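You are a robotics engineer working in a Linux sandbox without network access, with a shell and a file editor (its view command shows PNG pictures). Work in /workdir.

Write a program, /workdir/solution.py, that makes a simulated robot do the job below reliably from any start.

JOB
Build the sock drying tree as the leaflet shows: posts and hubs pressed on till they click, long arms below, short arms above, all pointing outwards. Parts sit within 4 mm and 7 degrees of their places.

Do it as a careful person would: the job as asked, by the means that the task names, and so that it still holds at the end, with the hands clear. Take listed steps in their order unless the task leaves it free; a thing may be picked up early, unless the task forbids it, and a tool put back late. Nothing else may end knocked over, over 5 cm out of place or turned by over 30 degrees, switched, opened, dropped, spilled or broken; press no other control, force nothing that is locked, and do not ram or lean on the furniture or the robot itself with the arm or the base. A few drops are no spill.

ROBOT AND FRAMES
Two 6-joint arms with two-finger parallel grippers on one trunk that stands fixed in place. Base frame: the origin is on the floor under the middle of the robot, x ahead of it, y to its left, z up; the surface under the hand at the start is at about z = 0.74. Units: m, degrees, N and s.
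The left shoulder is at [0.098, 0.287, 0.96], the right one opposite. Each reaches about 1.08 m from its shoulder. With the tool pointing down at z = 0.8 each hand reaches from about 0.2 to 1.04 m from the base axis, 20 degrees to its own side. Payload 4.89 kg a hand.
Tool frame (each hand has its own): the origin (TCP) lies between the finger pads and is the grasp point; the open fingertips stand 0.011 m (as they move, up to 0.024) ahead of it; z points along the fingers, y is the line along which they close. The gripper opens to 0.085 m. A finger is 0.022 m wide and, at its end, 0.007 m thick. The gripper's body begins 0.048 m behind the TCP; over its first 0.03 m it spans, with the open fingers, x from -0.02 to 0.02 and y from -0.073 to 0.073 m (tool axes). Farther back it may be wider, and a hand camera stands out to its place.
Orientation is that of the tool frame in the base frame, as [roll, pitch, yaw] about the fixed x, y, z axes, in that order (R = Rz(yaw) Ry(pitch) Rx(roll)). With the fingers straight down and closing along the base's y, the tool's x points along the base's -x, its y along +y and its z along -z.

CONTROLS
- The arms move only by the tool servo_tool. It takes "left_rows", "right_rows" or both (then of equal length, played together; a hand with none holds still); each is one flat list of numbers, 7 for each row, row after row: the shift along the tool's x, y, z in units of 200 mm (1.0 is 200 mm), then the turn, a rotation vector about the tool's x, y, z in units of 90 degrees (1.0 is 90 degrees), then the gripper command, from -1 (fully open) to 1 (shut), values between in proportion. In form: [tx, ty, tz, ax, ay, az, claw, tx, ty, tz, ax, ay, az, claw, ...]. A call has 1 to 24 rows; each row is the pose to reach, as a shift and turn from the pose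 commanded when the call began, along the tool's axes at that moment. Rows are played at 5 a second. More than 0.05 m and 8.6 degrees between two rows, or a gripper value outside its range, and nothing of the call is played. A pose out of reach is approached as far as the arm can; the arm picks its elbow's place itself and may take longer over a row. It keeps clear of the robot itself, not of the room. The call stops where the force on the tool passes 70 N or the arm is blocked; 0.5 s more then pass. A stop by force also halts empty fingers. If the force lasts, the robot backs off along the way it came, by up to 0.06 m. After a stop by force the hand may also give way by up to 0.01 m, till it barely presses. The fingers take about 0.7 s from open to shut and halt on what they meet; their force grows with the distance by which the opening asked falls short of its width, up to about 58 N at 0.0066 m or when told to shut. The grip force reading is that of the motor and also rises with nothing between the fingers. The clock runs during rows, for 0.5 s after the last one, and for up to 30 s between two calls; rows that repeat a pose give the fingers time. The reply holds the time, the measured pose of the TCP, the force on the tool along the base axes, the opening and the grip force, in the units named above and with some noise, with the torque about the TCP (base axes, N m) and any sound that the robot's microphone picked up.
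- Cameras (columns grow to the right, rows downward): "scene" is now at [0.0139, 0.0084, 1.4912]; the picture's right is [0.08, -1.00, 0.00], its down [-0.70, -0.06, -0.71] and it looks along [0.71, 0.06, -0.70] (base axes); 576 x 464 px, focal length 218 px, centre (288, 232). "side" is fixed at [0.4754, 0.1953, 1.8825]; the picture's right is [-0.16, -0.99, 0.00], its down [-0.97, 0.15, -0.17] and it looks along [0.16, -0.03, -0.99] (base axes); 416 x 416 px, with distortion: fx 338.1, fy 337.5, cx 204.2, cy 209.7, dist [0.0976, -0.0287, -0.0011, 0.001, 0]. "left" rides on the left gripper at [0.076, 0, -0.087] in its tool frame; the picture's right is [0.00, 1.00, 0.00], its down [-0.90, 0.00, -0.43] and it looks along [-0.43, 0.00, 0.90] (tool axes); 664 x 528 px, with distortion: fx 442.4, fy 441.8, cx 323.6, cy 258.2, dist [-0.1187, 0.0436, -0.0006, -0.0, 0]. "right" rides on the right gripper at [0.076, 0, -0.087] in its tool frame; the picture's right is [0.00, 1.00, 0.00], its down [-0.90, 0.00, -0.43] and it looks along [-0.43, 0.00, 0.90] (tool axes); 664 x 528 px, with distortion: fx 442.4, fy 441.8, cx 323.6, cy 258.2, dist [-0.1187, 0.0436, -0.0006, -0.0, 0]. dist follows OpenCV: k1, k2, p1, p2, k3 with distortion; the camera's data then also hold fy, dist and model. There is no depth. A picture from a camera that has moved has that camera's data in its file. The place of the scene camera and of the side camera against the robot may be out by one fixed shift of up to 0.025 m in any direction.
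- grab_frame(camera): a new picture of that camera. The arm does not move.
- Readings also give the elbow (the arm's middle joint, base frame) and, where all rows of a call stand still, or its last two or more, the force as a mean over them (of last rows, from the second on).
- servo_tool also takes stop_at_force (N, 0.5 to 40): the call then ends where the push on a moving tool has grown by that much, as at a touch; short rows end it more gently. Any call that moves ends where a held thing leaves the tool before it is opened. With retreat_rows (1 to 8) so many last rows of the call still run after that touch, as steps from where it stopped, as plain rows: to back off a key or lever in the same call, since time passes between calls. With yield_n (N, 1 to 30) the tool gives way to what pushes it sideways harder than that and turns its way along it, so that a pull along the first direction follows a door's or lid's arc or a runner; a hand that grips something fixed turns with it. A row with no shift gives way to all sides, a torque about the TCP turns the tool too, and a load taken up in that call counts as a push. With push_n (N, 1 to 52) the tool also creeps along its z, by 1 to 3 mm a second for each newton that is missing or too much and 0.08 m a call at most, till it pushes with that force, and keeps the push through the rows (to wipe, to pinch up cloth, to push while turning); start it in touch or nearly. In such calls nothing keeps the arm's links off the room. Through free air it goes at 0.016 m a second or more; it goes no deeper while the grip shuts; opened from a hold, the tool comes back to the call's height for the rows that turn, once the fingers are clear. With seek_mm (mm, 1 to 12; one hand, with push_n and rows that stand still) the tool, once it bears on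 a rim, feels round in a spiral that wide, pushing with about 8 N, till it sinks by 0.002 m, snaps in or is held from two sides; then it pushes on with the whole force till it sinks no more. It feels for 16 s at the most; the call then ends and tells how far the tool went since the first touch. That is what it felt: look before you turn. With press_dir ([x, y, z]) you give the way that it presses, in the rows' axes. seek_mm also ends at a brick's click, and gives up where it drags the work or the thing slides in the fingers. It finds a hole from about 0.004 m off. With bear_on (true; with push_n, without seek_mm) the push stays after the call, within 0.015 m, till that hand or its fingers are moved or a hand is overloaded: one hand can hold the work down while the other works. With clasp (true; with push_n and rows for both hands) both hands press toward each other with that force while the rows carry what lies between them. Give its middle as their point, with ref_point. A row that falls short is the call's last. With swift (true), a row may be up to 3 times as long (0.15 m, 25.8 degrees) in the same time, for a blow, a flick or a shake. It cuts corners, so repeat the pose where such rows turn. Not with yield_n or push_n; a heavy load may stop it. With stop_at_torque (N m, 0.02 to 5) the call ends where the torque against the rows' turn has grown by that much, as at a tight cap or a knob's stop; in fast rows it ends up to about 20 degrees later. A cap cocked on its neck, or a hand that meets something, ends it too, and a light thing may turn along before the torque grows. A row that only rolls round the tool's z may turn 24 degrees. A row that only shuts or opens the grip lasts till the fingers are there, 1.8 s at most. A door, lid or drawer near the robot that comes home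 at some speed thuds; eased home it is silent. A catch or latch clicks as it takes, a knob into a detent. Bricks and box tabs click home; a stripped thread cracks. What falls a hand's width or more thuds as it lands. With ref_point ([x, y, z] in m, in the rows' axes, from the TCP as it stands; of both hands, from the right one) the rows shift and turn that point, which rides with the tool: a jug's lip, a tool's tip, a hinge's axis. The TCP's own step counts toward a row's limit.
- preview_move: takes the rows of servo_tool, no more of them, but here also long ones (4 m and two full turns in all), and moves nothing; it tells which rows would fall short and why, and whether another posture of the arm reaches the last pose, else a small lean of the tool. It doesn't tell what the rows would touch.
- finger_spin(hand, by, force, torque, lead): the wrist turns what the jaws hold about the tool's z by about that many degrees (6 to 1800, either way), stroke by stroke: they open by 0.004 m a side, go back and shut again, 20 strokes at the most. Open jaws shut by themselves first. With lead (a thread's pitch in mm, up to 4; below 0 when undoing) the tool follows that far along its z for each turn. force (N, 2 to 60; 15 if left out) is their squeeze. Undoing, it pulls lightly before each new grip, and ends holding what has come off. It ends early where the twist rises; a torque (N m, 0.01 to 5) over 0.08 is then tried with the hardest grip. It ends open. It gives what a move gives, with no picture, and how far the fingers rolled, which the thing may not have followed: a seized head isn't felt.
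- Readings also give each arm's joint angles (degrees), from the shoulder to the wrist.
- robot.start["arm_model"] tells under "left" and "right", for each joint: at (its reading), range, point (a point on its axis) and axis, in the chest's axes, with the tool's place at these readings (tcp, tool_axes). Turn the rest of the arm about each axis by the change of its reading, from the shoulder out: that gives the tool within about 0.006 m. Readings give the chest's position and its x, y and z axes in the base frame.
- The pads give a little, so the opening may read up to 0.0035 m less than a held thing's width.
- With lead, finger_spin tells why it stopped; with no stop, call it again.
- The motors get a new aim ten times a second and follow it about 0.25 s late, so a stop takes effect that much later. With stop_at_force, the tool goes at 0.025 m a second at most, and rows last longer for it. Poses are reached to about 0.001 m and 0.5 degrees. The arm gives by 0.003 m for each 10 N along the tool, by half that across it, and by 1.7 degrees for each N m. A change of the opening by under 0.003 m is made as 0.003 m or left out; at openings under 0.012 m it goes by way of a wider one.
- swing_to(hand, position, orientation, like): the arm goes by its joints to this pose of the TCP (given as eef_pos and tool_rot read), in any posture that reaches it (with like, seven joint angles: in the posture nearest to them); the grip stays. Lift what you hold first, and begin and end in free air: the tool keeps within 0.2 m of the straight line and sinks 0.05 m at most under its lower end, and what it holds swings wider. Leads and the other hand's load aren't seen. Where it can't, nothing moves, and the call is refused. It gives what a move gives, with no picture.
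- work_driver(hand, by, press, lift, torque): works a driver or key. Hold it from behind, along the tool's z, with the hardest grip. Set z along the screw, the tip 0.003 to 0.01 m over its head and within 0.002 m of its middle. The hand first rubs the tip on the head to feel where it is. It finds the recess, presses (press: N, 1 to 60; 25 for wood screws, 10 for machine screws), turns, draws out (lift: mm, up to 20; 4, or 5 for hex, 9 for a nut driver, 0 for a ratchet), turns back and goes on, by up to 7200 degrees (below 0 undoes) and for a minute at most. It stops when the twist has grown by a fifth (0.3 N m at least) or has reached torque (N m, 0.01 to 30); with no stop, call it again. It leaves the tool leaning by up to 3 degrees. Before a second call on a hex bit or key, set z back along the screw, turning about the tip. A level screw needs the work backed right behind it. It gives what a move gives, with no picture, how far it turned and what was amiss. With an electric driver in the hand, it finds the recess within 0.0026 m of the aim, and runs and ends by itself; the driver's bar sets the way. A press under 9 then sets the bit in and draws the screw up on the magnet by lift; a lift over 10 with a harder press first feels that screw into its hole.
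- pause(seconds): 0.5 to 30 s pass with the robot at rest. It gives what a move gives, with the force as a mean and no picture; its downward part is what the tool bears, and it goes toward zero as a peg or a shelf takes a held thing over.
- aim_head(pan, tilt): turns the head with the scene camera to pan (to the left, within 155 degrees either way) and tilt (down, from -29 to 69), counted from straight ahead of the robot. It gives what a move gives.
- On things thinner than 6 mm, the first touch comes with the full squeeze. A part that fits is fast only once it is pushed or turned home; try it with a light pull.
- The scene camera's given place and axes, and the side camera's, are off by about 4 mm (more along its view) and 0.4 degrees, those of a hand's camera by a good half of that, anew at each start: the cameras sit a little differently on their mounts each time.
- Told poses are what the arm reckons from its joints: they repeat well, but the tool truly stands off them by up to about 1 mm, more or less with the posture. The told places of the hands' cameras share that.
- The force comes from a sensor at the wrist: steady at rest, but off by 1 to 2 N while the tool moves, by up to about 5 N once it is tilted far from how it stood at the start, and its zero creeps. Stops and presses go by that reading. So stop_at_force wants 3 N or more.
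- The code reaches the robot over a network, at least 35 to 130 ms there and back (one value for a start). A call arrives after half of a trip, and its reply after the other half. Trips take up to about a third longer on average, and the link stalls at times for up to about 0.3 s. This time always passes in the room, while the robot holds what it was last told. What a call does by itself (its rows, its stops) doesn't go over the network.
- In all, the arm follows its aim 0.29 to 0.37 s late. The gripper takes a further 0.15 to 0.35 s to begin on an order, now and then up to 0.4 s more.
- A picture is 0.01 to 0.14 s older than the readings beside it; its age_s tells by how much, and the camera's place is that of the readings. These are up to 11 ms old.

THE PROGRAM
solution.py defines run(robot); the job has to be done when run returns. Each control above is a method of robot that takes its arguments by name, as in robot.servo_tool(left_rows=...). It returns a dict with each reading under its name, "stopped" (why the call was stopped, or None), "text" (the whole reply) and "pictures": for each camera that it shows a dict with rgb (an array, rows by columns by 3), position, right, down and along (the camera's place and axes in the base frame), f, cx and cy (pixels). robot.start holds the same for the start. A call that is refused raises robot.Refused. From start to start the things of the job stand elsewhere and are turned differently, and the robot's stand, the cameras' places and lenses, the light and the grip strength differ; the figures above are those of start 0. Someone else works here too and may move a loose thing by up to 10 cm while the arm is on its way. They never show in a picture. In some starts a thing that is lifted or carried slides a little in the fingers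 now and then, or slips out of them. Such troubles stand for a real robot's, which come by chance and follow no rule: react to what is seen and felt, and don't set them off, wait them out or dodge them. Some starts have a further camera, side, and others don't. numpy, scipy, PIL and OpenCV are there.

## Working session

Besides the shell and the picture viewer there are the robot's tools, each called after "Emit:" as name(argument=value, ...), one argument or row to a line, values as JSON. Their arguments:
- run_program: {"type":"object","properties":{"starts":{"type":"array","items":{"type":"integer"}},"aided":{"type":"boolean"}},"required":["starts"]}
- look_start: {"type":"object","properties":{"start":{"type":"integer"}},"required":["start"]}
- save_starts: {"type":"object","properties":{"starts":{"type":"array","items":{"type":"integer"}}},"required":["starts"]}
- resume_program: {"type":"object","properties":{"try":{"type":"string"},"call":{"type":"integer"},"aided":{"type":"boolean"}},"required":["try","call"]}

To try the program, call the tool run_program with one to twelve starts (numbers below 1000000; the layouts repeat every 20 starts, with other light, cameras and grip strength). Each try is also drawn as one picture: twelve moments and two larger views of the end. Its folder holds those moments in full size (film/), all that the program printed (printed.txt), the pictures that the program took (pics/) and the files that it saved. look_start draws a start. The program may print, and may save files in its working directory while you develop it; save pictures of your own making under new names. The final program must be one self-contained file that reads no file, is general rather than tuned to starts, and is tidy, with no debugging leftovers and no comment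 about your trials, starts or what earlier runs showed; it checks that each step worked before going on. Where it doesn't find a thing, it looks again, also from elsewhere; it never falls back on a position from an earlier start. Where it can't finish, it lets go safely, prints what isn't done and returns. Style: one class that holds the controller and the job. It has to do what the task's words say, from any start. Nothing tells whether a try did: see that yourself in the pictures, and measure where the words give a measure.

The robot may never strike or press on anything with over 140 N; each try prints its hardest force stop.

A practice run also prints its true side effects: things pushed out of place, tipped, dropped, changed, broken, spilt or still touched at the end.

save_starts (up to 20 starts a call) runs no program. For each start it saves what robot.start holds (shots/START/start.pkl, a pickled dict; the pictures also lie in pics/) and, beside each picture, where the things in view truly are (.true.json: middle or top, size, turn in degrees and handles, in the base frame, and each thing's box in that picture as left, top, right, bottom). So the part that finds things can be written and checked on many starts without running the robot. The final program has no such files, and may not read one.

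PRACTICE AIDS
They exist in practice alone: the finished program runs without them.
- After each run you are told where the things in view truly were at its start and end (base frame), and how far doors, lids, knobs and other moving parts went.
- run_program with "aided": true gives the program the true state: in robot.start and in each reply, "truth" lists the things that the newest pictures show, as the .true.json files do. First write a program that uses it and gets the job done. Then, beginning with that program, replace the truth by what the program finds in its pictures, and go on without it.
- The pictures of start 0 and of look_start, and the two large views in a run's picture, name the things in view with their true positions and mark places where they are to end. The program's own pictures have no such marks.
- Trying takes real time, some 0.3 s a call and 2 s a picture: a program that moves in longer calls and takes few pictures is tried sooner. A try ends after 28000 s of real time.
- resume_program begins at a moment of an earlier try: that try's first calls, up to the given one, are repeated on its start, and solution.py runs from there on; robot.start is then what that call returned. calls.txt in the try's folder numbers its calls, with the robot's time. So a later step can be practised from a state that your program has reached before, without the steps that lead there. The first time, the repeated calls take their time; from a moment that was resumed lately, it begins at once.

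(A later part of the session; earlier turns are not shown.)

```bash
cd /workdir/dev; cat src/p6*.py src/p7*.py
```

```text
    # ----- Planning -----

    def handling(self, ways, poses, bodies, rise, to_build):
        """The cost, by pose of the part, hand and grasp, of getting at it there and of raising it that far."""
        tools = np.asarray(poses)[:, None] @ ways.tools
        chosen = suits(tools) & ((ways.costs == 0) | (not to_build))
        costs = np.full((len(HANDS), *chosen.shape), NO_WAY)
        tools = np.concatenate([tools[chosen], tools[chosen] @ frame(z=-0.03), frame(z=rise) @ tools[chosen]])
        for number, hand in enumerate(HANDS if chosen.any() else ()):
            room = (self.room(hand, tools, ways.opening, bodies) * [1, 1, 3]).min(axis=1).reshape(3, -1).min(axis=0)
            cost = ways.costs[np.nonzero(chosen)[1]] + 2 * ramp(-room, -0.015, 0) ** 2
            costs[number][chosen] = np.where(room > 0.002, cost, NO_WAY)
        return costs.swapaxes(0, 1)

    def fetching(self, kind, pose, bodies, to_build=False, ways=None):
        """The cost, by hand and grasp, of picking a part up from that pose or of putting it down there."""
        costs = self.handling(ways or GRASPS[kind], [pose], bodies, LIFT, to_build)[0]
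        column = carried(part_balls(kind), np.array([shifted(pose, z=z) for z in np.arange(LIFT, 0.25, 0.03)]))
        return costs + OVERHANG_COST * (gaps(column, bodies).min() < 0.012)

    def seating(self, kind, site, loose):
        """The cost, by seat, hand and grasp, of building a part of that kind into a tree at the site."""
        bodies = loose + placed(joined(tree_with(steps_before(kind))), site)
        return self.handling(GRASPS[kind], site @ seats(kind), bodies, STEPS[kind].depth + 0.02, True)

    def outlook(self, kind, site, *left_out):
        """The loose bodies, and those of the tree, when parts of that kind are built in at the site."""
        kinds = steps_before(kind) + [kind] * (STEPS[kind].count > 1)
        gone = [name for name in self.poses if kind_of(name) in ("foot", *steps_before(kind))]
        return self.bodies(*gone, *self.tree, *left_out), placed(joined(tree_with(kinds)), site)

    def free_seats(self, kind):
        return [number for number, seat in enumerate(seats(kind))
                if not any(np.allclose(seat, taken) for taken in self.tree.values())]

    def assignment(self, kind, site):
        """Pairs the loose parts of a kind with free seats; gives the steps, the cheapest first.

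        A step without a hand is one whose part has to be moved to another spot beforehand.
        """
        names, free = [name for name in names_of(kind) if name not in self.tree], self.free_seats(kind)
        loose, _ = self.outlook(kind, site, *names_of(kind))
        at_seats = self.seating(kind, site, loose)[free]
        if STEPS[kind].count > 1 and gaps(carried(part_balls(kind), site @ seats(kind)), loose).min() < 0.015:
            at_seats += NO_WAY
        steps = []
        for name in names:
            loose, tree = self.outlook(kind, site, name)
            is_on_table = self.poses[name][2, 3] < TABLE + 0.08
            costs = self.fetching(kind, self.poses[name], loose + tree if is_on_table else self.bodies(name), True) + at_seats
            if name not in self.rack and self.is_underfoot(name, site):
                costs += NO_WAY
            for number, cost, at_seat in zip(free, costs, at_seats):
                hand, grasp = np.unravel_index(cost.argmin(), cost.shape)
                by_detour = at_seat.min() + MOVING_COST * (1 + 4 * (name in self.rack))
                is_direct = cost.min() < OVERHANG_COST
                steps.append(Record(name=name, seat=seats(kind)[number], grasp=grasp,
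                                    hand=HANDS[hand] if is_direct else None, cost=cost.min() if is_direct else by_detour))
        table = np.array([step.cost for step in steps]).reshape(len(names), len(free))
        return sorted((steps[row * len(free) + column] for row, column in zip(*linear_sum_assignment(table))),
                      key=lambda step: step.cost)

    def is_underfoot(self, name, site):
        """Whether the part is in the way of a foot that has yet to be moved to the site."""
        balls = carried(part_balls(kind_of(name)), self.poses[name][None])
        return distance(site, self.poses["foot"]) > 0.005 and gaps(balls, placed(SHAPES["foot"], site)).min() < 0.012

    def leaving(self, name, bodies):
        """Where the part is, the ways to hold it, and by hand and way the cost of taking it from there."""
        ways = GRASPS[kind_of(name)]
        for hand, load in self.loads.items():
            if load.name == name:
                return Record(pose=self.tools[hand] @ load.grip, ways=grasps(ways.opening, ways.width, (inverse(load.grip), 0)),
                              costs=np.array([[NO_WAY * (other != hand)] for other in HANDS]))
        return Record(pose=self.poses[name], ways=ways, costs=self.fetching(kind_of(name), self.poses[name], bodies))

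    def transfer(self, name, start, spots, bodies):
        """The cheapest way to carry a part from its start to one of the spots, among these bodies."""
        costs = np.array([self.fetching(kind_of(name), spot, bodies, ways=start.ways) for spot in spots]) + start.costs
        spot, hand, grasp = np.unravel_index(costs.argmin(), costs.shape)
        return Record(cost=costs.min(), spot=spots[spot], hand=HANDS[hand], grasp=grasp)

    def foot_transfer(self, site, bodies):
        return self.transfer("foot", self.leaving("foot", bodies), site @ np.array(QUARTERS), bodies)

    def choose_site(self):
        """Where the foot should stand, so that the tree is built with the fewest and the roomiest moves."""
        foot = self.poses["foot"]
        loose = [name for name in self.poses if name not in self.rack and name not in self.tree]
        sites = [(0.0, foot)] if settled("foot", foot) is not None else []
        for x, y in product(np.arange(0.44, 0.8, 0.025), np.arange(-0.25, 0.26, 0.025)):
            site = frame(x, y, TABLE)
            if map_value(self.table_edge, [[x, y]])[0] > 0.11 and not self.is_underfoot("holder", site):
                least = MOVING_COST * (1 + sum(self.is_underfoot(name, site) for name in loose))
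                sites += [(least + distance(site, foot), site @ frame(yaw=yaw)) for yaw in range(0, 90, 15)]
        best_cost, best_site = NO_WAY, None
        for least, site in sorted(sites, key=lambda item: item[0]):
            if least > best_cost - 0.5:
                break
            cost = 0.0 if site is foot else MOVING_COST + distance(site, foot)
            for kind in reversed(STEPS):
                if cost < best_cost:
                    cost += sum(step.cost for step in self.assignment(kind, site))
            if cost < best_cost and site is not foot:
                staying = self.bodies("foot", *(name for name in loose if self.is_underfoot(name, site)))
                cost += self.foot_transfer(site, staying).cost
            if cost < best_cost:
                best_cost, best_site = cost, site
        if best_site is None:
            raise RuntimeError("there is no place where the hands could build the tree")
        self.dbg = best_cost
        return best_site

    def prospects(self, name):
        """A function that tells what it will cost to build the part in from an upright pose."""
        kind = kind_of(name)
        if kind == "foot":
            return lambda pose: 0
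        loose, tree = self.outlook(kind, self.site, name)
        at_seats = self.seating(kind, self.site, loose)
        at_seats = at_seats[at_seats.min(axis=(1, 2)) < NO_WAY]

        def cost(pose):
            by_seat = (self.fetching(kind, pose, loose + tree, True) + at_seats).min(axis=(1, 2))
            if by_seat.min(initial=NO_WAY) >= OVERHANG_COST:
                return NO_WAY
            return np.minimum(by_seat, 2).mean() - at_seats.min(axis=(1, 2)).mean()
        return cost

    def choose_spot(self, name):
        """A way to carry the part to a free spot, as upright as can be, from which it can go on to the tree."""
        kind, bodies = kind_of(name), self.bodies(name)
        shape, start = SHAPES[kind], self.leaving(name, bodies)
        keep_off = bodies + placed(SHAPES["foot"][:kind != "foot"], self.site)
        places = [frame(x, y, TABLE, yaw=yaw) for x, y, yaw
                  in product(np.arange(0.42, 0.9, 0.04), np.arange(-0.52, 0.53, 0.04), range(0, 360, 45))]
        efforts = [distance(place, frame(*middle_of(shape, start.pose)))
                   + angle(place, frame(yaw=yaw_of(start.pose))) / 900 for place in places]
        upright, onward = self.prospects(name), np.zeros(len(GRASPS[kind].costs), bool)
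        for roll in (0, TIPPED, -TIPPED, 90, -90, 180) if "arm" in kind else (0, 90, -90, 180):
            rest, outcome = resting(shape, roll), resting(shape, 90 * round(roll / 90))
            best = Record(cost=NO_WAY)
            for number in np.argsort(efforts) if (start.costs[:, fits_rest(start.ways, rest)] < NO_WAY).any() else ():
                place, balls = places[number], carried(part_balls(kind), places[number] @ rest[None])
                if efforts[number] > best.cost - 0.1 - (roll != 0):
                    break
                if map_value(self.table_edge, balls).min() < 0.04 or gaps(balls, keep_off).min() < 0.03:
                    continue
                later = (upright(place @ outcome) if abs(roll) < 90
                         else self.fetching(kind, place @ outcome, bodies)[:, onward].min(initial=NO_WAY))
                if later < NO_WAY:
                    way = self.transfer(name, start, [place @ rest], bodies)
                    way.cost, way.outcome = way.cost + efforts[number] + later, place @ outcome
                    best = min(best, way, key=lambda way: way.cost)
            if best.cost < NO_WAY:
                return best
            onward |= fits_rest(GRASPS[kind], rest)
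        raise RuntimeError(f"no hand can move the {kind} to a better spot")

    # ----- Handling -----

    def is_holding(self, hand):
        return abs(self.widths[hand] - GRASPS[kind_of(self.loads[hand].name)].width) < 0.004

    def pick(self, hand, name, grasp):
        """Looks at the part twice on the way to it, takes it and lifts it."""
        kind, planned = kind_of(name), self.poses[name]
        ways = GRASPS[kind]
        hold = ways.tools[grasp]
        self.picks[name] += 1
        if self.picks[name] > MOST_PICKS:
            raise RuntimeError(f"the {kind} has been tried too often")
        self.park(other_than(hand))
        self.openings[hand] = ways.opening
        for gap in (HOVER, CLOSE):
            self.travel(hand, *(self.poses[name] @ hold @ frame(z=-back) for back in (gap, CLOSE, 0.03)))
            self.locate([self.look(hand)], name)
            if distance(self.poses[name], planned) > 0.02 or angle(self.poses[name], planned) > 10:
                raise RuntimeError(f"the {kind} has been moved")
        target = self.poses[name] @ hold
        self.move(hand, target @ frame(z=-0.03))
        if self.feel(hand, target, 7):
            raise RuntimeError(f"the fingers met something on the way to the {kind}")
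        self.set_fingers(hand, 0)
        if abs(self.widths[hand] - ways.width) > 0.004:
            raise RuntimeError(f"the fingers did not close on the {kind}")
        offset = untwist(inverse(self.tools[hand]) @ target) * [1, 0, 1, 0, 1, 0]
        self.loads[hand] = Record(name=name, grip=twist(offset) @ inverse(hold))
        self.rack.pop(name, None)
        del self.poses[name]
        self.move(hand, shifted(self.aims[hand], z=LIFT))
        if not self.is_holding(hand):
            raise RuntimeError(f"the {kind} has slipped in the fingers")

    def release(self, hand, pose):
        """Opens the fingers and draws them clear, leaving the load at that pose."""
        name = self.loads.pop(hand).name
        self.poses[name] = pose
        self.set_fingers(hand, GRASPS[kind_of(name)].opening)
        self.move(hand, self.aims[hand] @ frame(z=-CLOSE))

    def put_down(self, hand, spot, outcome):
        """Lowers the load to the spot till it touches, lets go, and sees that it has come to rest as the outcome."""
        load = self.loads[hand]

        def aim(height):
            return shifted(spot @ inverse(load.grip), z=height)

        self.travel(hand, aim(LIFT))
        self.weigh_up(hand, self.look(hand))
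        self.move(hand, aim(LIFT - 0.005))
        if not self.feel(hand, aim(0.005), 7):
            self.feel(hand, aim(-0.012), 4, 0.001)
        elif self.is_holding(hand):
            self.weigh_up(hand, self.look(hand))
        self.release(hand, outcome)
        self.locate([self.look(hand)], load.name)

    def shift_aside(self, name):
        way = self.choose_spot(name)
        _log("spot", name, way.hand, way.grasp, _ps(way.spot), round(way.cost, 2))
        if way.hand not in self.loads:
            self.pick(way.hand, name, way.grasp)
        self.put_down(way.hand, way.spot, way.outcome)

    def line_up(self, hand, seat):
        """Brings the load to just above its seat, by pictures that show both; gives the tool's pose at home."""
        load = self.loads[hand]
        step = STEPS[kind_of(load.name)]

        def aim(height):
            return shifted(self.poses["foot"] @ seat @ inverse(load.grip), z=step.depth + height)

        self.travel(hand, aim(0.018) @ frame(x=-0.04 * (step.count == 1)), aim(0.018))
        views = []
        for _ in range(5):
            view = self.look(hand)
            if not self.weigh_up(hand, view):
                raise RuntimeError(f"the {kind_of(load.name)} is not seen between the fingers")
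            views = views[:1] + [self.past_load(hand, view)]
            self.locate(views, "foot", list(trunk_of(self.tree))[-2:])
            if len(views) > 1 and distance(self.tools[hand], aim(0.007)) < 0.002:
                return aim(-step.depth)
            if distance(self.poses["foot"], self.site) > 0.02:
                raise RuntimeError("the tree has been moved")
            self.move(hand, aim(0.007))
        raise RuntimeError(f"the {kind_of(load.name)} does not settle over its seat")

    def push(self, hand, force):
        down = [float(value) for value in -self.tools[hand][2, :3]]
        self.play(hand, [self.aims[hand]] * 7, push_n=force, press_dir=down)

    def left_over(self, hand, home):
        return self.tools[hand][2, 3] - home[2, 3]

    def enter(self, hand, home, depth):
        """Lowers the load into its seat, feeling about for it if need be; gives the tool's pose at home."""
        for x, y in PROBES:
            aim = home @ frame(x * MM, y * MM)
            self.move(hand, shifted(aim, z=depth + 0.004))
            self.feel(hand, shifted(aim, z=-0.002), 4, 0.002)
            self.dbg = (f"touch {x} {y}", self.loads[hand].name, self.left_over(hand, home))
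            self.push(hand, 8)
            self.dbg = ("push", self.loads[hand].name, self.left_over(hand, home))
            if not self.is_holding(hand):
                break
            if self.left_over(hand, home) < depth - 0.004:
                return aim
            self.move(hand, shifted(aim, z=depth + 0.007))
        raise RuntimeError(f"the {kind_of(self.loads[hand].name)} did not enter its seat")

    def press_on(self, hand, home, clicks):
        """Presses harder and harder till a click is heard; without one, a light pull tells whether the load is fast."""
        for force in (20, 35, 50, 52):
            if self.clicks == clicks:
                self.push(hand, force)
                self.dbg = (f"press {force}", self.loads[hand].name, self.left_over(hand, home))
        if self.clicks > clicks:
            return True
        self.move(hand, self.tools[hand])
        return self.feel(hand, shifted(self.aims[hand], z=0.008), 4, 0.0005)

    def ease_in(self, hand, home, mouth):
        """Rocks an arm whose peg jams about the hole's mouth, till it slides down."""
        for tilt in (-2, -2, -2, 8):
            if self.left_over(hand, home) > 0.0025:
                self.move(hand, shifted(mouth @ frame(pitch=tilt) @ inverse(mouth) @ self.tools[hand], z=0.002))
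                self.push(hand, 8)
                self.dbg = (f"ease {tilt}", self.loads[hand].name, self.left_over(hand, home))

    def insert(self, hand, seat):
        """Puts the load into its seat and lets go.  A part that is not fast stays a loose one till it is seen to sit."""
        load = self.loads[hand]
        step = STEPS[kind_of(load.name)]
        home, clicks = self.line_up(hand, seat), self.clicks
        home = self.enter(hand, home, step.depth)
        place = self.poses["foot"] @ seat
        if step.count > 1:
            self.ease_in(hand, home, place @ frame(z=step.depth))
        elif self.press_on(hand, home, clicks):
            self.tree[load.name] = seat
        self.release(hand, place if load.name in self.tree else shifted(place, z=self.left_over(hand, home)))
        if load.name not in self.tree:
            self.locate([self.look(hand)], load.name)

    # ----- The job -----

    def prepare_site(self):
        """Clears a site, makes every part fit to be fetched, and stands the foot there."""
        for hand in HANDS:
            if hand not in self.corrections:
                self.calibrate(hand)
        self.site = self.choose_site()
        _log("site", _ps(self.site), self.dbg)
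        for kind in STEPS:
            for step in self.assignment(kind, self.site):
                if not step.hand:
                    self.shift_aside(step.name)
        if self.site is not self.poses["foot"]:
            way = self.foot_transfer(self.site, self.bodies("foot"))
            self.pick(way.hand, "foot", way.grasp)
            self.put_down(way.hand, way.spot, way.spot)
            for hand in HANDS:
                self.calibrate(hand)

    def add_part(self, kind):
        """Takes one step towards having all the parts of that kind in the tree."""
        if len(self.tree) == 1 and distance(self.poses["foot"], self.site) > 0.02:
            self.prepare_site()
        self.site = self.poses["foot"]
        step = self.assignment(kind, self.site)[0]
        if step.hand:
            self.pick(step.hand, step.name, step.grasp)
            self.insert(step.hand, step.seat)
        else:
            self.shift_aside(step.name)

    def count_in(self, kind):
        """Counts the arms that were seen to sit in their places as parts of the tree; tells whether the step is done."""
        for name, seat in product(names_of(kind), seats(kind)):
            if "arm" in kind and name not in self.tree and name not in self.astray and name in self.poses:
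                place = self.poses["foot"] @ seat
                if distance(self.poses[name], place) < 0.01: _log("   seated", name, _ps(inverse(place) @ self.poses[name]))
                if distance(self.poses[name], place) < 0.0035 and angle(self.poses[name], place) < 5:
                    self.tree[name], self.poses[name] = seat, place
        return all(name in self.tree for name in names_of(kind))

    def withdraw(self, hand):
        """Notes a load that is gone as astray, and draws the hand clear of whatever it is near."""
        if hand in self.loads:
            self.set_fingers(hand, 0)
            if self.widths[hand] < 0.003:
                name = self.loads.pop(hand).name
                self.poses[name] = frame(*self.tools[hand][:2, 3], TABLE)
                self.astray.append(name)
        if hand not in self.loads and self.openings[hand] == 0:
            self.set_fingers(hand, min(self.widths[hand] + 0.022, FULL_OPENING))
        room = self.room(hand, self.tools[hand][None], self.widths[hand], self.bodies(), self.loads.get(hand))[0]
        if room[1] < 0.015 or room[2] < 0.04:
            self.move(hand, shifted(self.aims[hand], z=CLOSE) if hand in self.loads else self.aims[hand] @ frame(z=-CLOSE))

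    def regain(self):
        """Gets back to a state with the hands empty and every thing's place known."""
        for hand in HANDS:
            self.withdraw(hand)
        self.search()
        for load in list(self.loads.values()):
            self.shift_aside(load.name)

    def attempt(self, step, *arguments):
        """Does the step and tells whether it worked.  After a setback things are set in order again."""
        for work in chain([lambda: step(*arguments)], repeat(self.regain)):
            try:
                work()
                return work != self.regain
            except (RuntimeError, self.robot.Refused) as trouble:
                _log("TROUBLE", self.robot.n, trouble)
                self.setbacks += 1
                if self.setbacks > MOST_SETBACKS:
                    raise

    def build(self):
        self.attempt(self.search)
        while not self.attempt(self.prepare_site):
            pass
        for kind in STEPS:
            while not self.count_in(kind):
                self.attempt(self.add_part, kind)
        for hand in HANDS:
            self.park(hand)
```

```bash
cd /workdir/dev; cat src/p2*.py
```

```text
# ---------------------------------------------------------------------------------------------
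# Pictures
# ---------------------------------------------------------------------------------------------

PAINTS = ("teal", "orange", "wood", "white", "black")

# How far the pose of a thing may be off: in mm along and degrees about level axes.
ON_TABLE = (6, 6, 0.3, 0.05, 0.05, 5)
NEAR_TABLE = (8, 8, 3, 0.3, 0.3, 8)    # as a camera that is not calibrated sees it
ANYHOW = (8, 8, 6, 6, 6, 8)


def ramp(values, low, high):
    return np.clip((values - low) / (high - low), 0, 1)


def paint_maps(rgb, table):
    """How much each pixel looks like each paint, judged against the colour of the table top."""
    logs = np.log(np.maximum(cv2.GaussianBlur(rgb, (0, 0), 1.0), 0) + 4)
    relative = logs - np.log(table + 4).astype(np.float32)
    red, blue = relative[..., 0] - relative[..., 1], relative[..., 2] - relative[..., 1]
    light, warm = relative.mean(axis=2), ramp(red - blue, 0.25, 0.45)
    orange = ramp(red + 0.4 * np.maximum(blue, -0.5) + 0.1 * np.maximum(light, -0.3), 0.26, 0.32)
    maps = {"teal": ramp(np.maximum(blue, 0) - red, 0.12, 0.32), "orange": orange, "wood": warm * (1 - orange)}
    neutral = (1 - warm) * (1 - orange) * ramp(red + blue / 2 + 0.2 * np.maximum(light, 0), 0.05, 0.12)
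    maps["white"] = neutral * ramp(light, -0.55, -0.3)
    maps["black"] = neutral - maps["white"]
    maps["table"] = np.clip(1 - sum(maps.values()), 0, 1) * ramp(light, -1.0, -0.6)
    return maps


@lru_cache(maxsize=4)
def lens_maps(width, height, fx, fy, cx, cy, distortion, border):
    real = np.array([[fx, 0, cx], [0, fy, cy], [0, 0, 1]])
    ideal = np.array([[fx, 0, cx + border], [0, fx, cy + border], [0, 0, 1]])
    size = (width + 2 * border, height + 2 * border)
    columns, rows = cv2.initUndistortRectifyMap(real, np.array(distortion), None, ideal, size, cv2.CV_32FC1)
    return columns, rows, (columns > 1) & (columns < width - 2) & (rows > 1) & (rows < height - 2)


def told_pose(picture):
    """The camera's pose as the robot gives it."""
    pose = frame(*picture["position"])
    pose[:3, :3] = Rotation.from_matrix(np.array([picture[k] for k in ("right", "down", "along")]).T).as_matrix()
    return pose


def pinhole_view(picture, pose, border=24):
    """The picture freed of distortion."""
    height, width = picture["rgb"].shape[:2]
    columns, rows, framed = lens_maps(width, height, picture["f"], picture.get("fy", picture["f"]), picture["cx"],
                                      picture["cy"], tuple(picture.get("dist", np.zeros(5))), border)
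    rgb = cv2.remap(picture["rgb"], columns, rows, cv2.INTER_CUBIC, borderMode=cv2.BORDER_REPLICATE)
    return Record(rgb=rgb.astype(np.float32), framed=framed, usable=framed, pose=pose, f=picture["f"],
                  centre=np.array([picture["cx"], picture["cy"]]) + border)


def without(view, shape):
    """The view with the pixels that the shape covers left out."""
    return Record(**{**vars(view), "usable": view.usable & (render(view, shape) == 0)})


def table_colour(view):
    """The median of the pixels that have the table's pale green, or None if there are few."""
    pixels = cv2.blur(view.rgb, (5, 5))[view.usable][::7]
    logs = np.log(np.maximum(pixels, 0) + 4)
    greenness = logs[:, 1] - (logs[:, 0] + logs[:, 2]) / 2
    chosen = (greenness > 0.07) & (greenness < 0.25) & (pixels[:, 1] > 60) & (np.abs(logs[:, 0] - logs[:, 2]) < 0.3)
    return np.median(pixels[chosen], axis=0) if chosen.mean() > 0.1 else None


def project(view, points, pose=None):
    pose = view.pose if pose is None else pose
    local = (np.asarray(points) - pose[:3, 3]) @ pose[:3, :3]
    return view.centre + view.f * local[..., :2] / np.maximum(local[..., 2:], 0.005)


def on_level(view, pixels, height):
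    """Where the pixels' rays meet the level plane at that height."""
    pixels = np.asarray(pixels, float)
    rays = np.concatenate([(pixels - view.centre) / view.f, np.ones_like(pixels[..., :1])], -1) @ view.pose[:3, :3].T
    return view.pose[:3, 3] + rays * (height - view.pose[2, 3]) / np.minimum(rays[..., 2:], -0.01)


def sample(image, pixels):
    if not pixels.size:
        return np.zeros(pixels.shape[:2])
    return cv2.remap(np.asarray(image, np.float32), np.ascontiguousarray(pixels, np.float32), None, cv2.INTER_LINEAR)


def fill(image, pixels, value):
    outline = np.clip(pixels * 16, -2e5, 2e5).round().astype(np.int32)
    cv2.fillConvexPoly(image, cv2.convexHull(outline), value, shift=4)


def render(view, shape, others=()):
    """A picture that holds the number of each paint, from one on; the others' numbers are negative."""
    image = np.zeros(view.usable.shape, np.int16)
    bodies = [(body, 1) for body in shape] + [(body, -1) for body in others]
    eye, along = view.pose[:3, 3], view.pose[:3, 2]
    for body, sign in sorted(bodies, key=lambda item: -np.linalg.norm(apply(item[0].pose, item[0].middle) - eye)):
        corners = apply(body.pose, body.corners)
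        if ((corners - eye) @ along).max() > 0.02:
            fill(image, project(view, corners), sign * (PAINTS.index(body.paint) + 1))
    return image


def grown(mask, size):
    return cv2.dilate(mask.astype(np.uint8), np.ones((size, size))) > 0


def crossing(body, eye, points):
    """Where the rays from the eye enter the body, as a share of the way to the points."""
    back = inverse(body.pose)
    start = apply(back, eye)
    outside = body.planes[:, :3] @ start + body.planes[:, 3]
    rate = (apply(back, points) - start) @ body.planes[:, :3].T
    share = -outside / np.where(np.abs(rate) < 1e-12, 1e-12, rate)
    enter = np.where(rate < 0, share, 0).max(axis=1)
    leave = np.where(rate >= 0, share, np.inf).min(axis=1)
    return np.where(enter < leave, enter, np.inf)


def ray_gap(eye, points, place):
    """How far the rays from the eye through the points pass from the place."""
    return np.linalg.norm(np.cross(unit(points - eye), place - eye), axis=1)


def visible_edges(view, shape, others):
    """Points on the shape's outlines and hole rims that the camera can see.

    glance says how flatly the face beside each point is seen; such faces mirror their surroundings.
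    """
    eye = view.pose[:3, 3]
    pieces = []
    for number, body in enumerate(shape):
        local_eye = apply(inverse(body.pose), eye)
        for is_rim, samples in enumerate((body.edges, body.rims)):
            place, along, normal_a, normal_b = samples.transpose(1, 0, 2)
            sight = unit(local_eye - place)
            facing_a, facing_b = (normal_a * sight).sum(1), (normal_b * sight).sum(1)
            outward = unit(np.cross(along, sight))
            outward *= np.sign((outward * (normal_b if is_rim else normal_a + normal_b)).sum(1))[:, None]
            shown = (facing_a > 0 if is_rim else facing_a * facing_b < 0) & (np.abs((sight * along).sum(1)) < 0.985)
            place = apply(body.pose, place + outward * body.rounding * (not is_rim))
            labels = np.tile([number, PAINTS.index(body.paint), is_rim], (len(place), 1))
            pieces.append(np.column_stack([place, outward @ body.pose[:3, :3].T, along @ body.pose[:3, :3].T,
                                           1 - np.maximum(facing_a, facing_b), labels])[shown])
    rows = np.concatenate(pieces)
    rows = rows[sample(~grown(~view.usable, 5), project(view, rows[None, :, :3]))[0] > 0.99]
    place, outward, along, glance = rows[:, :3], rows[:, 3:6], rows[:, 6:9], rows[:, 9]
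    owner, paint, is_rim = rows[:, 10:].astype(int).T
    shown = np.ones(len(rows), bool)
    for number, body in enumerate(shape + others if len(rows) else []):
        if ray_gap(eye, place, apply(body.pose, body.middle)).min() < np.linalg.norm(body.half) + MM:
            inner, outer = (crossing(body, eye, place + side * outward * 0.7 * MM) for side in (-1, 1))
            blends_in = (paint == PAINTS.index(body.paint)) & (is_rim == 0) & (outer < 1.3)
            shown &= (owner == number) | (np.minimum(inner, outer) > 0.99) & ~blends_in
    return Record(place=place[shown], outward=outward[shown], along=along[shown], glance=glance[shown],
                  paint=paint[shown], is_rim=is_rim[shown] == 1)


def match_edges(view, edges, reach):
    """Looks across each edge point, up to reach pixels each way, for the edge in the picture."""
    pixels = project(view, edges.place)
    along = unit(project(view, edges.place + 0.1 * MM * edges.along) - pixels)
    across = along[:, ::-1] * [1, -1]
    across *= np.sign(((project(view, edges.place + 0.1 * MM * edges.outward) - pixels) * across).sum(1))[:, None]
    steps = np.arange(-2 * round(reach) - 2, 2 * round(reach) + 3) / 2

    def profile(image, offset):
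        line = pixels[:, None] + (steps + offset)[None, :, None] * across[:, None]
        return sum(sample(image, line + k * along[:, None]) for k in (-1, 0, 1)) / 3

    change = profile(view.rgb, 0.75) - profile(view.rgb, -0.75)
    strength = np.linalg.norm(change, axis=2)
    weight = np.zeros_like(strength)
    for number in np.unique(edges.paint):
        inside, outside = (profile(view.paints[PAINTS[number]], offset) for offset in (-2, 2))
        contrast = 1 - outside * (0.4 if PAINTS[number] in ("white", "wood") else 0.9)
        contrast = np.where(edges.is_rim[:, None], np.where(change.sum(2) < 0, 1, 0.3), contrast)
        inside = np.maximum(inside, 0.05 + 0.45 * ramp(edges.glance, 0.4, 0.6)[:, None])
        weight = np.where((edges.paint == number)[:, None], inside * contrast, weight)
    peak = np.zeros(strength.shape, bool)
    peak[:, 1:-1] = (strength[:, 1:-1] >= strength[:, :-2]) & (strength[:, 1:-1] > strength[:, 2:])
    score = peak * np.sqrt(np.maximum(strength - 5, 0)) * weight
    best = np.clip((score * np.exp(-0.5 * (steps / reach) ** 2)).argmax(axis=1), 1, len(steps) - 2)
    before, at, after = (strength[np.arange(len(best)), best + k] for k in (-1, 0, 1))
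    offset = steps[best] + 0.25 * np.clip((before - after) / np.minimum(before - 2 * at + after, -1e-6), -1, 1)
    return Record(pixels=pixels + offset[:, None] * across, across=across, offset=offset,
                  weight=ramp(score[np.arange(len(best)), best], 0.5, 4.0))


def fit(views, shape, guess, spread, others=(), reaches=(8, 5, 3, 2), pivot=np.eye(4), mount_spread=(), flanks=1.0):
    """Fits the shape's pose to the edges in the views.

    spread says how far the guess may be off: in mm along and degrees about the axes of the pivot,
    a frame in the shape.  With mount_spread the camera's seat on the hand is fitted as well.
    Gives the pose, that seat, the share of the expected edges that were found in place, and their weight.
    """
    scale = np.array([*spread, *mount_spread]) * np.tile([MM] * 3 + [np.pi / 180] * 3, 1 + bool(mount_spread))
    values, base, back = np.zeros(len(scale) + 1), guess @ pivot, inverse(pivot)
    cameras = [view.pose for view in views]
    error = weight = worth = np.zeros(0)

    def poses(values):
        moves = values[:-1] * scale
        return base @ twist(moves[:6]) @ back, twist(moves[6:]) if mount_spread else np.eye(4)

    def misfit(values):
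        pose, seat = poses(values)
        halo = 0.3 * values[-1]
        return np.concatenate([((project(view, apply(pose, points), camera @ seat) - match.pixels)
                                * match.across).sum(1) + halo for view, camera, points, match in matches])

    for reach in reaches:
        pose, seat = poses(values)
        matches = []
        for view, camera in zip(views, cameras):
            view = Record(**{**vars(view), "pose": camera @ seat})
            edges = visible_edges(view, placed(shape, pose), list(others))
            if len(edges.place):
                matches.append((view, camera, apply(inverse(pose), edges.place), match_edges(view, edges, reach)))
        if not matches:
            break
        weight = np.concatenate([match.weight for *_, match in matches])
        worth = np.concatenate([np.where(np.abs(match.across[:, 0]) > 0.7, flanks, 1) for *_, match in matches])
        for _ in range(5):
            error = misfit(values)
            slope = np.stack([misfit(values + step) - error for step in 0.01 * np.eye(len(values))], 1) / 0.01
            trust = 0.5 * weight * worth / (1 + (error / (0.25 * reach)) ** 2)
            values = values - np.linalg.solve(slope.T @ (trust[:, None] * slope) + np.eye(len(values)),
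                                              slope.T @ (trust * error) + values)
        error = misfit(values)
    pose, seat = poses(values)
    found = np.sum((np.abs(error) < 1.0) & (weight > 0.2)) / max(len(error), 20)
    return Record(pose=pose, seat=seat, found=found, support=np.exp(-0.5 * (error / 0.6) ** 2) @ (weight * worth))


def agreement(view, shape, others=()):
    """Gives how well the picture's paints fill the shape and end at it, and how much of it is in sight."""
    whole, labels = render(view, shape) > 0, render(view, shape, others)
    inside = (labels > 0) & view.usable
    if inside.sum() < 30:
        return 0.0, 0.0
    around = grown(inside, 11) & ~grown(whole, 3) & view.usable
    scores, weights = [], []
    for number in np.unique(labels[inside]):
        paint, area, rim = view.paints[PAINTS[number - 1]], inside & (labels == number), around & (labels != -number)
        scores.append(paint[area].mean() - 0.4 * paint[rim].sum() / max(rim.sum(), 30))
        weights.append(np.sqrt(area.sum()))
    corners = project(view, corners_of(shape))
    score = np.exp(np.average(np.log(np.maximum(scores, 0.02)), weights=weights))
    return score, sample(view.framed, corners[None]).mean() * inside.sum() / whole.sum()


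def crosswise_contrast(view, shape, others):
    """How clearly the paints end at those outlines of the shape that run from left to right in the view."""
    edges = visible_edges(view, shape, others)
    pixels = project(view, edges.place)
    across = unit(project(view, edges.place + 0.1 * MM * edges.outward) - pixels)
    lines = pixels[:, None] + np.array([-3, -1.5, 1.5, 3])[:, None] * across[:, None]
    weight = ~edges.is_rim * (np.abs(across[:, 1]) > 0.7) * np.where(edges.glance > 0.6, 0.2, 1)
    return sum(weight @ (sample(view.paints[PAINTS[number]], lines) @ [1, 1, -1, -1] * (edges.paint == number))
               for number in np.unique(edges.paint))


def best_matches(view, free_paints, shape, postures, seed, size):
    """Slides pictures of the shape in each posture over the seed pixel; gives the poses that match best.

    size is the shape's width in pixels; the work is done at a scale that makes it about 60.
    """
    scale = min(1.0, 60 / size)
    small = Record(pose=view.pose, f=view.f * scale, centre=(view.centre - seed) * scale + 80, usable=np.ones((160, 160)))
    warp = np.column_stack([scale * np.eye(2), 80 - scale * seed])
    known = cv2.warpAffine(view.usable.astype(np.float32), warp, (160, 160))
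    paints = {number: cv2.warpAffine(cv2.GaussianBlur(free_paints[paint], (0, 0), 0.4 / scale), warp, (160, 160))
              for number, paint in enumerate(PAINTS, 1) if any(body.paint == paint for body in shape)}
    level = TABLE + 0.02
    matches = []
    for posture in postures:
        pose = frame(*on_level(view, seed, level)[:2], TABLE) @ posture
        labels = render(small, placed(shape, pose))
        left, top, width, height = cv2.boundingRect(grown(labels, 5).astype(np.uint8))
        labels = labels[top:top + height, left:left + width]
        rim = grown(labels, 5) & (labels == 0)
        score, total = 0, 1e-9
        for number in set(paints) & set(np.unique(labels)):
            area = labels == number
            kernel = (area / area.sum() - 0.7 * rim / max(rim.sum(), 1)).astype(np.float32)
            score += np.sqrt(area.sum()) * cv2.matchTemplate(paints[number] + 0.4 * (1 - known), kernel, cv2.TM_CCORR)
            total += np.sqrt(area.sum())
        if np.ndim(score):
            rows, columns = np.nonzero(grown(labels, 3))
            rows, columns = np.clip(80 - rows, 0, score.shape[0] - 1), np.clip(80 - columns, 0, score.shape[1] - 1)
            best = score[rows, columns].argmax()
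            shift = np.array([columns[best] - left, rows[best] - top]) / scale
            move = on_level(view, seed + shift, level) - on_level(view, seed, level)
            matches.append((score[rows[best], columns[best]] / total, shifted(pose, *move)))
    matches.sort(key=lambda match: -match[0])
    chosen = []
    for score, pose in matches:
        if score > max(0.25, matches[0][0] - 0.15) and all(angle(pose, other) > 25 for other in chosen):
            chosen.append(pose)
    return chosen[:5]


def examine(views, shape, guess, spread, others=(), **options):
    """Fits the shape and rates the result in the view that shows the most of it."""
    result = fit(views, shape, guess, spread, others, **options)
    result.score, result.in_sight = max((agreement(view, placed(shape, result.pose), others) for view in views),
                                        key=lambda rating: rating[1])
    result.is_good = result.score > 0.5 and result.found > 0.45 and result.in_sight > 0.25
    result.merit = result.score + result.found
    return result


def level_pivot(shape, pose):
    """A frame in the shape that lies at its middle and stands level while the shape has that pose."""
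    return inverse(pose) @ frame(*middle_of(shape, pose))


def detect(view, shape, postures, spread, others, area):
    """All the places in the view, and in that area of the map, where the shape rests in one of the postures."""
    others, results = list(others), []
    width = np.linalg.norm(np.ptp(corners_of(shape), axis=0))
    places = on_level(view, np.indices(view.usable.shape[::-1]).T, TABLE + 0.02)
    sizes = width * view.f / np.linalg.norm(places - view.pose[:3, 3], axis=2)

    def unexplained():
        labels = render(view, others)
        return {paint: view.paints[paint] * (view.usable & ~grown(labels == number, 5))
                for number, paint in enumerate(PAINTS, 1)}

    paints = unexplained()
    blobs = cv2.GaussianBlur(paints[shape[0].paint], (0, 0), 0.003 * sizes.max() / width)
    _, labels, boxes, _ = cv2.connectedComponentsWithStats((blobs > 0.5).astype(np.uint8))
    extent = boxes[:, 2:4].max(axis=1)[labels] / sizes
    untried = (blobs > 0.5) & (extent > 0.3) & (extent < 2.5) & map_value(area, places)
    for _ in range(12):
        if not untried.any():
            break
        seed = np.array(cv2.minMaxLoc(cv2.blur(blobs, (15, 15)) * untried)[3])
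        size = sizes[seed[1], seed[0]]
        fits = [examine([view], shape, guess, spread, others, reaches=(size / 16, 5, 3, 2), pivot=level_pivot(shape, guess))
                for guess in best_matches(view, paints, shape, postures, seed, size)]
        best = max(fits, key=lambda result: result.merit, default=None)
        if best and best.is_good:
            results.append(best)
            others += placed(shape, best.pose)
            paints = unexplained()
            untried &= ~grown(render(view, placed(shape, best.pose)), 11)
        untried &= cv2.circle(np.ones(untried.shape, np.uint8), seed.tolist(), round(size / 2.5), 0, -1) > 0
    return results
```

```bash
cd /workdir/dev; cat src/p3*.py; cat wrap.py x_dev.py; cat sum.sh; cat t27.py
```

```text
# ---------------------------------------------------------------------------------------------
# Reach and clearance
# ---------------------------------------------------------------------------------------------

SIDES = {"left": 1, "right": -1}
ARM_BASES = {hand: np.array([0.06, 0.42 * side, 0.96]) for hand, side in SIDES.items()}
UPPER_ARM, FOREARM = 0.425, 0.392
TALLEST = 0.27
MAP_CELL, MAP_CORNER, MAP_SIZE = 0.01, np.array([0.2, -0.95, TABLE]), (110, 190)


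def arm_posture(hand, tools):
    """For each tool pose: balls that cover wrist and forearm, and the room left to the joints' limits."""
    side, base = SIDES[hand], ARM_BASES[hand]
    wrist = tools[:, :3, 3] - 0.242 * tools[:, :3, 2]
    x, y, _ = (wrist - base).T
    heading = np.arctan2(y, x) + side * np.arcsin(0.134 / np.maximum(np.hypot(x, y), 0.14))
    across = np.stack([-np.sin(heading), np.cos(heading), np.zeros(len(tools))], 1)
    link = unit(np.cross(tools[:, :3, 2], across))
    bend = wrist - 0.1 * link
    forearm_end = bend + side * 0.134 * across
    span = np.linalg.norm(forearm_end - base, axis=1, keepdims=True)
    outwards = (forearm_end - base) / span
    share = np.minimum((span ** 2 + UPPER_ARM ** 2 - FOREARM ** 2) / (2 * span), UPPER_ARM)
    elbow = base + share * outwards + np.sqrt(UPPER_ARM ** 2 - share ** 2) * np.cross(outwards, across)
    centres = [wrist, bend, (bend + forearm_end) / 2, forearm_end]
    centres += [forearm_end + k * (elbow - forearm_end) for k in (0.2, 0.4, 0.6, 0.8)]
    balls = np.dstack([np.stack(centres, 1), np.tile([0.06] * 4 + [0.05] * 4, (len(tools), 1))])
    roll = np.arccos(np.clip((tools[:, :3, 1] * np.cross(link, tools[:, :3, 2])).sum(1), -1, 1))
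    lean = np.abs((tools[:, :3, 2] * across).sum(1))
    return balls, np.min([0.808 - span[:, 0], span[:, 0] - 0.22, (np.radians(172) - roll) / 10, (0.9 - lean) / 5], 0)


def hand_balls(opening):
    """Balls (x, y, z, radius) that cover the gripper and its camera, in the tool frame."""
    gap, tip = opening / 2 / MM, fingertip(opening) / MM
    finger = [(x, gap + 3.5, tip - 4.5, 4.5) for x in (-7, 0, 7)]
    finger += [(x, gap + 7, tip - z, 8) for x in (-4, 4) for z in (17, 30)]
    finger += [(0, gap + 16, tip - 47, 18), (0, 42 + gap / 4, -65, 22), (0, 20, -70, 23)]
    trunk = [(0, 0, z, 40) for z in (-105, -145, -185)] + [(-35, 0, -106, 26), (52, 0, -108, 20), (85, 0, -100, 22)]
    return MM * np.array([(x, side * y, z, r) for x, y, z, r in finger for side in (-1, 1)] + trunk)


@lru_cache(maxsize=None)
def part_balls(kind):
    points = np.concatenate([body.edges[:, 0] for body in SHAPES[kind]])
    _, chosen = np.unique((points / (16 * MM if kind == "foot" else 8 * MM)).round(), axis=0, return_index=True)
    return np.column_stack([points[chosen], np.full(len(chosen), 2 * MM)])


def carried(balls, poses):
    """The balls at each of the poses."""
    result = np.tile(balls, (len(poses), 1, 1))
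    result[..., :3] = balls[:, :3] @ poses[:, :3, :3].transpose(0, 2, 1) + poses[:, None, :3, 3]
    return result


def gaps(balls, bodies, horizon=0.04):
    """The distance from each ball to the nearest body, up to the horizon."""
    result = np.full(balls.shape[:-1], horizon)
    if not bodies:
        return result
    points, radii = balls[..., :3].reshape(-1, 3), balls[..., 3].ravel()
    poses, halves = np.array([body.pose for body in bodies]), np.array([body.half for body in bodies])
    middles = np.einsum("bij,bj->bi", poses[:, :3, :3], [body.middle for body in bodies]) + poses[:, :3, 3]
    ball, body = np.nonzero(cdist(points, middles) - np.linalg.norm(halves, axis=1) < radii[:, None] + horizon)
    local = np.abs(np.einsum("nj,nji->ni", points[ball] - middles[body], poses[body, :3, :3]))
    is_round = np.array([body.is_round for body in bodies])[body]
    local[is_round, :2] = np.linalg.norm(local[is_round, :2], axis=1, keepdims=True) * [1, 0]
    beyond = local - halves[body]
    depth = np.linalg.norm(np.maximum(beyond, 0), axis=1) + np.minimum(beyond.max(axis=1), 0)
    np.minimum.at(result.reshape(-1), ball, depth - radii[ball])
    return result


def map_points():
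    return np.dstack([*np.indices(MAP_SIZE), np.zeros(MAP_SIZE)]) * MAP_CELL + MAP_CORNER


def map_value(grid, points):
    """Looks the points up in a flat or a spatial map."""
    cells = (np.asarray(points)[..., :grid.ndim] - MAP_CORNER[:grid.ndim]) / MAP_CELL
    return ndimage.map_coordinates(grid, np.moveaxis(cells, -1, 0), order=int(grid.dtype != bool), mode="nearest")


def closed(region, radius):
    """The region with its holes filled, and its inlets up to twice that radius wide."""
    wider = ndimage.distance_transform_edt(~region) * MAP_CELL <= radius
    return ndimage.binary_fill_holes(region | (ndimage.distance_transform_edt(wider) * MAP_CELL > radius))


def free_space(table):
    """A spatial map of the distance to what may stand where no table top was seen.

    Beside and behind the table that may rise steeply.  On the table it is taken to stand as the
    leaflet does, leaning back and with upright sides.
    """
    heights = np.full(MAP_SIZE, TALLEST)
    if table.any():
        outline = np.zeros(MAP_SIZE, np.uint8)
        fill(outline, np.argwhere(table)[:, ::-1], 1)
        standing = ndimage.binary_opening((outline > 0) & ~table, np.ones((5, 9)))
        depth = np.arange(MAP_SIZE[0])[:, None]
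        front = ndimage.minimum_filter1d(np.where(standing, depth, MAP_SIZE[0]).min(axis=0), 13)
        cells = np.where(standing, depth - front + 1, ndimage.distance_transform_edt(outline == 0))
        heights = np.minimum(2 * MAP_CELL * cells, TALLEST)
        heights[:np.argwhere(table)[:, 0].min()] = 0
        heights[depth < outline.argmax(axis=0)] = 0
    return (ndimage.distance_transform_edt(np.arange(42) * MAP_CELL >= heights[..., None]) - 0.5) * MAP_CELL


def course_of(hand, tool):
    """Place, lean and roll of the tool, such that straight steps between two courses suit the wrist."""
    axis = np.cross([0, 0, -1], tool[:3, 2])
    lean = unit(axis) * np.arctan2(np.linalg.norm(axis), -tool[2, 2])
    x, y, _ = tool[:3, 3] - 0.242 * tool[:3, 2] - ARM_BASES[hand]
    heading = np.arctan2(y, x) + SIDES[hand] * np.arcsin(0.134 / max(np.hypot(x, y), 0.14))
    roll = np.radians(yaw_of(inverse(twist([0, 0, 0, *lean])) @ tool @ DOWN))
    return np.array([*tool[:3, 3], *lean[:2], heading + (roll - heading + np.pi) % (2 * np.pi) - np.pi])


def tools_on(courses):
    zeros = np.zeros((len(courses), 1))
    lean = Rotation.from_rotvec(np.hstack([courses[:, 3:5], zeros]))
    roll = Rotation.from_rotvec(np.hstack([zeros, zeros, courses[:, 5:]]))
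    tools = np.tile(np.eye(4), (len(courses), 1, 1))
    tools[:, :3, :3], tools[:, :3, 3] = (lean * roll).as_matrix() @ DOWN[:3, :3], courses[:, :3]
    return tools


def row_count(start, end):
    """How many rows at full speed lie between two courses."""
    step = end - start
    return max(np.linalg.norm(step[:3]) / 0.045, np.degrees(np.linalg.norm(step[3:5]) + abs(step[5])) / 8)


# ======== DEV WRAPPER ========
import pickle as _pk, time as _time, traceback as _tb
def _log(*a):
    with open('dev.txt','a') as f: print(*a, file=f)
class _Proxy:
    def __init__(s, robot):
        s._r = robot; s.start = robot.start; s.Refused = robot.Refused; s.n = 0; s.log = []; s.t = 0; s.truth=robot.start.get('truth')
        s._keep('start', {}, robot.start)
    def _keep(s, name, kw, r):
        q = dict(r)
        if q.get('pictures'):
            q['pictures'] = {k: {**p, 'rgb': cv2.imencode('.png', p['rgb'])[1]} for k, p in q['pictures'].items()}
        with open('log.pkl', 'ab') as f: _pk.dump((s.n, name, kw, q), f)
    def __getattr__(s, name):
        def call(**kw):
            s.n += 1
            r = getattr(s._r, name)(**kw)
            s._keep(name, kw, r); s.t = r.get('time', s.t)
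            if r.get('truth'): s.truth=r['truth']
            if r.get('stopped') or r.get('heard'):
                _log(f'  [{s.n} t={s.t}] stopped={(r.get("stopped") or "")[:110]} heard={r.get("heard")}')
            return r
        return call
def _ps(p): return np.r_[p[:3,3]*1000,Rotation.from_matrix(p[:3,:3]).as_euler('xyz',degrees=True)].round(1).tolist()
class Dev(TreeBuilder):
    def __setattr__(s, k, v):
        object.__setattr__(s, k, v)
        if k == 'dbg' and isinstance(v, tuple):
            what, name, r = v
            if isinstance(r, Record):
                p = r.pose
                if what == 'load':
                    h = next(h for h in s.loads if s.loads[h].name == name); p = inverse(s.tools[h]) @ r.pose @ inverse(s.loads[h].grip)
                _log(f'  [{s.robot.n}] {what} {name} {_ps(p)} sc {r.score:.2f} f {r.found:.2f} v {r.in_sight:.2f}', _ps(r.seat) if what == 'calibrate' else '')
            else:
                _log(f'  [{s.robot.n}] {what} {name} {r*1000:.1f}')
    def pick(s, hand, name, grasp):
        _log(f'[{s.robot.n} t={s.robot.t}] pick', hand, name, grasp); return super().pick(hand, name, grasp)
def run(robot):
    b = Dev(_Proxy(robot)); t = _time.time(); err = ''
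    try: b.build()
    except Exception as e: err = repr(e); _log(_tb.format_exc()[-1500:])
    print('real', round(_time.time() - t), 'sim', b.robot.t, 'built', len(b.tree) - 1, err)
#!/bin/bash
cd /workdir
for d in runs/$1_*; do echo -n "$d: "; grep -h "TROUBLE\|touch [-0-9]\|Error" $d/dev.txt | grep -v "touch 0 0\|^    " | cut -c1-150 | awk '{ printf "%s |", $0 }' | sed 's/long arm/L/g; s/short arm/S/g; s/TROUBLE/T/g'; echo; done
from rl import *
sys.argv=[sys.argv[0],'0.1','(.3,.2)']+sys.argv[1:]
import t24
for d in sys.argv[3:]:
    for kind,v,tool,g0,others in t24.cases(d):
        shape=SHAPES[kind]; e=middle_of(shape,g0)[0]; t=time.time()
        piv=inverse(g0)@frame(z=.007)
        r=fit([v],shape,tool@g0,(.1,1,.1,.3,.1,.3),others,reaches=(6,3,2),pivot=piv)
        P=np.arange(-2,12,.5); swing=abs(e)>.02
        poses=[r.pose@piv@(frame(pitch=-np.sign(e)*p) if swing else frame(z=p*MM))@inverse(piv) for p in P]
        s=np.array([crosswise_contrast(v,placed(shape,p),others) for p in poses])
        k=(s-0.05*abs(P)).argmax(); far=np.abs(P-P[k])>1.3
        r=fit([v],shape,poses[k],(.3,.5,.3,.3,.5,.3) if swing else (.3,.5,1,.3,.3,.3),others,reaches=(3,2,2),pivot=piv,flanks=.1)
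        q=ps(frame(z=-.007)@inverse(tool)@r.pose@inverse(g0)@frame(z=.007))
        print(f'({P[k]} s{s[k]:.1f} alt {P[far][s[far].argmax()]} s{s[far].max():.1f} > {q[0]:.1f} {q[2]:.1f} {q[4]:.1f} f{r.found:.2f})',end=' ')
```

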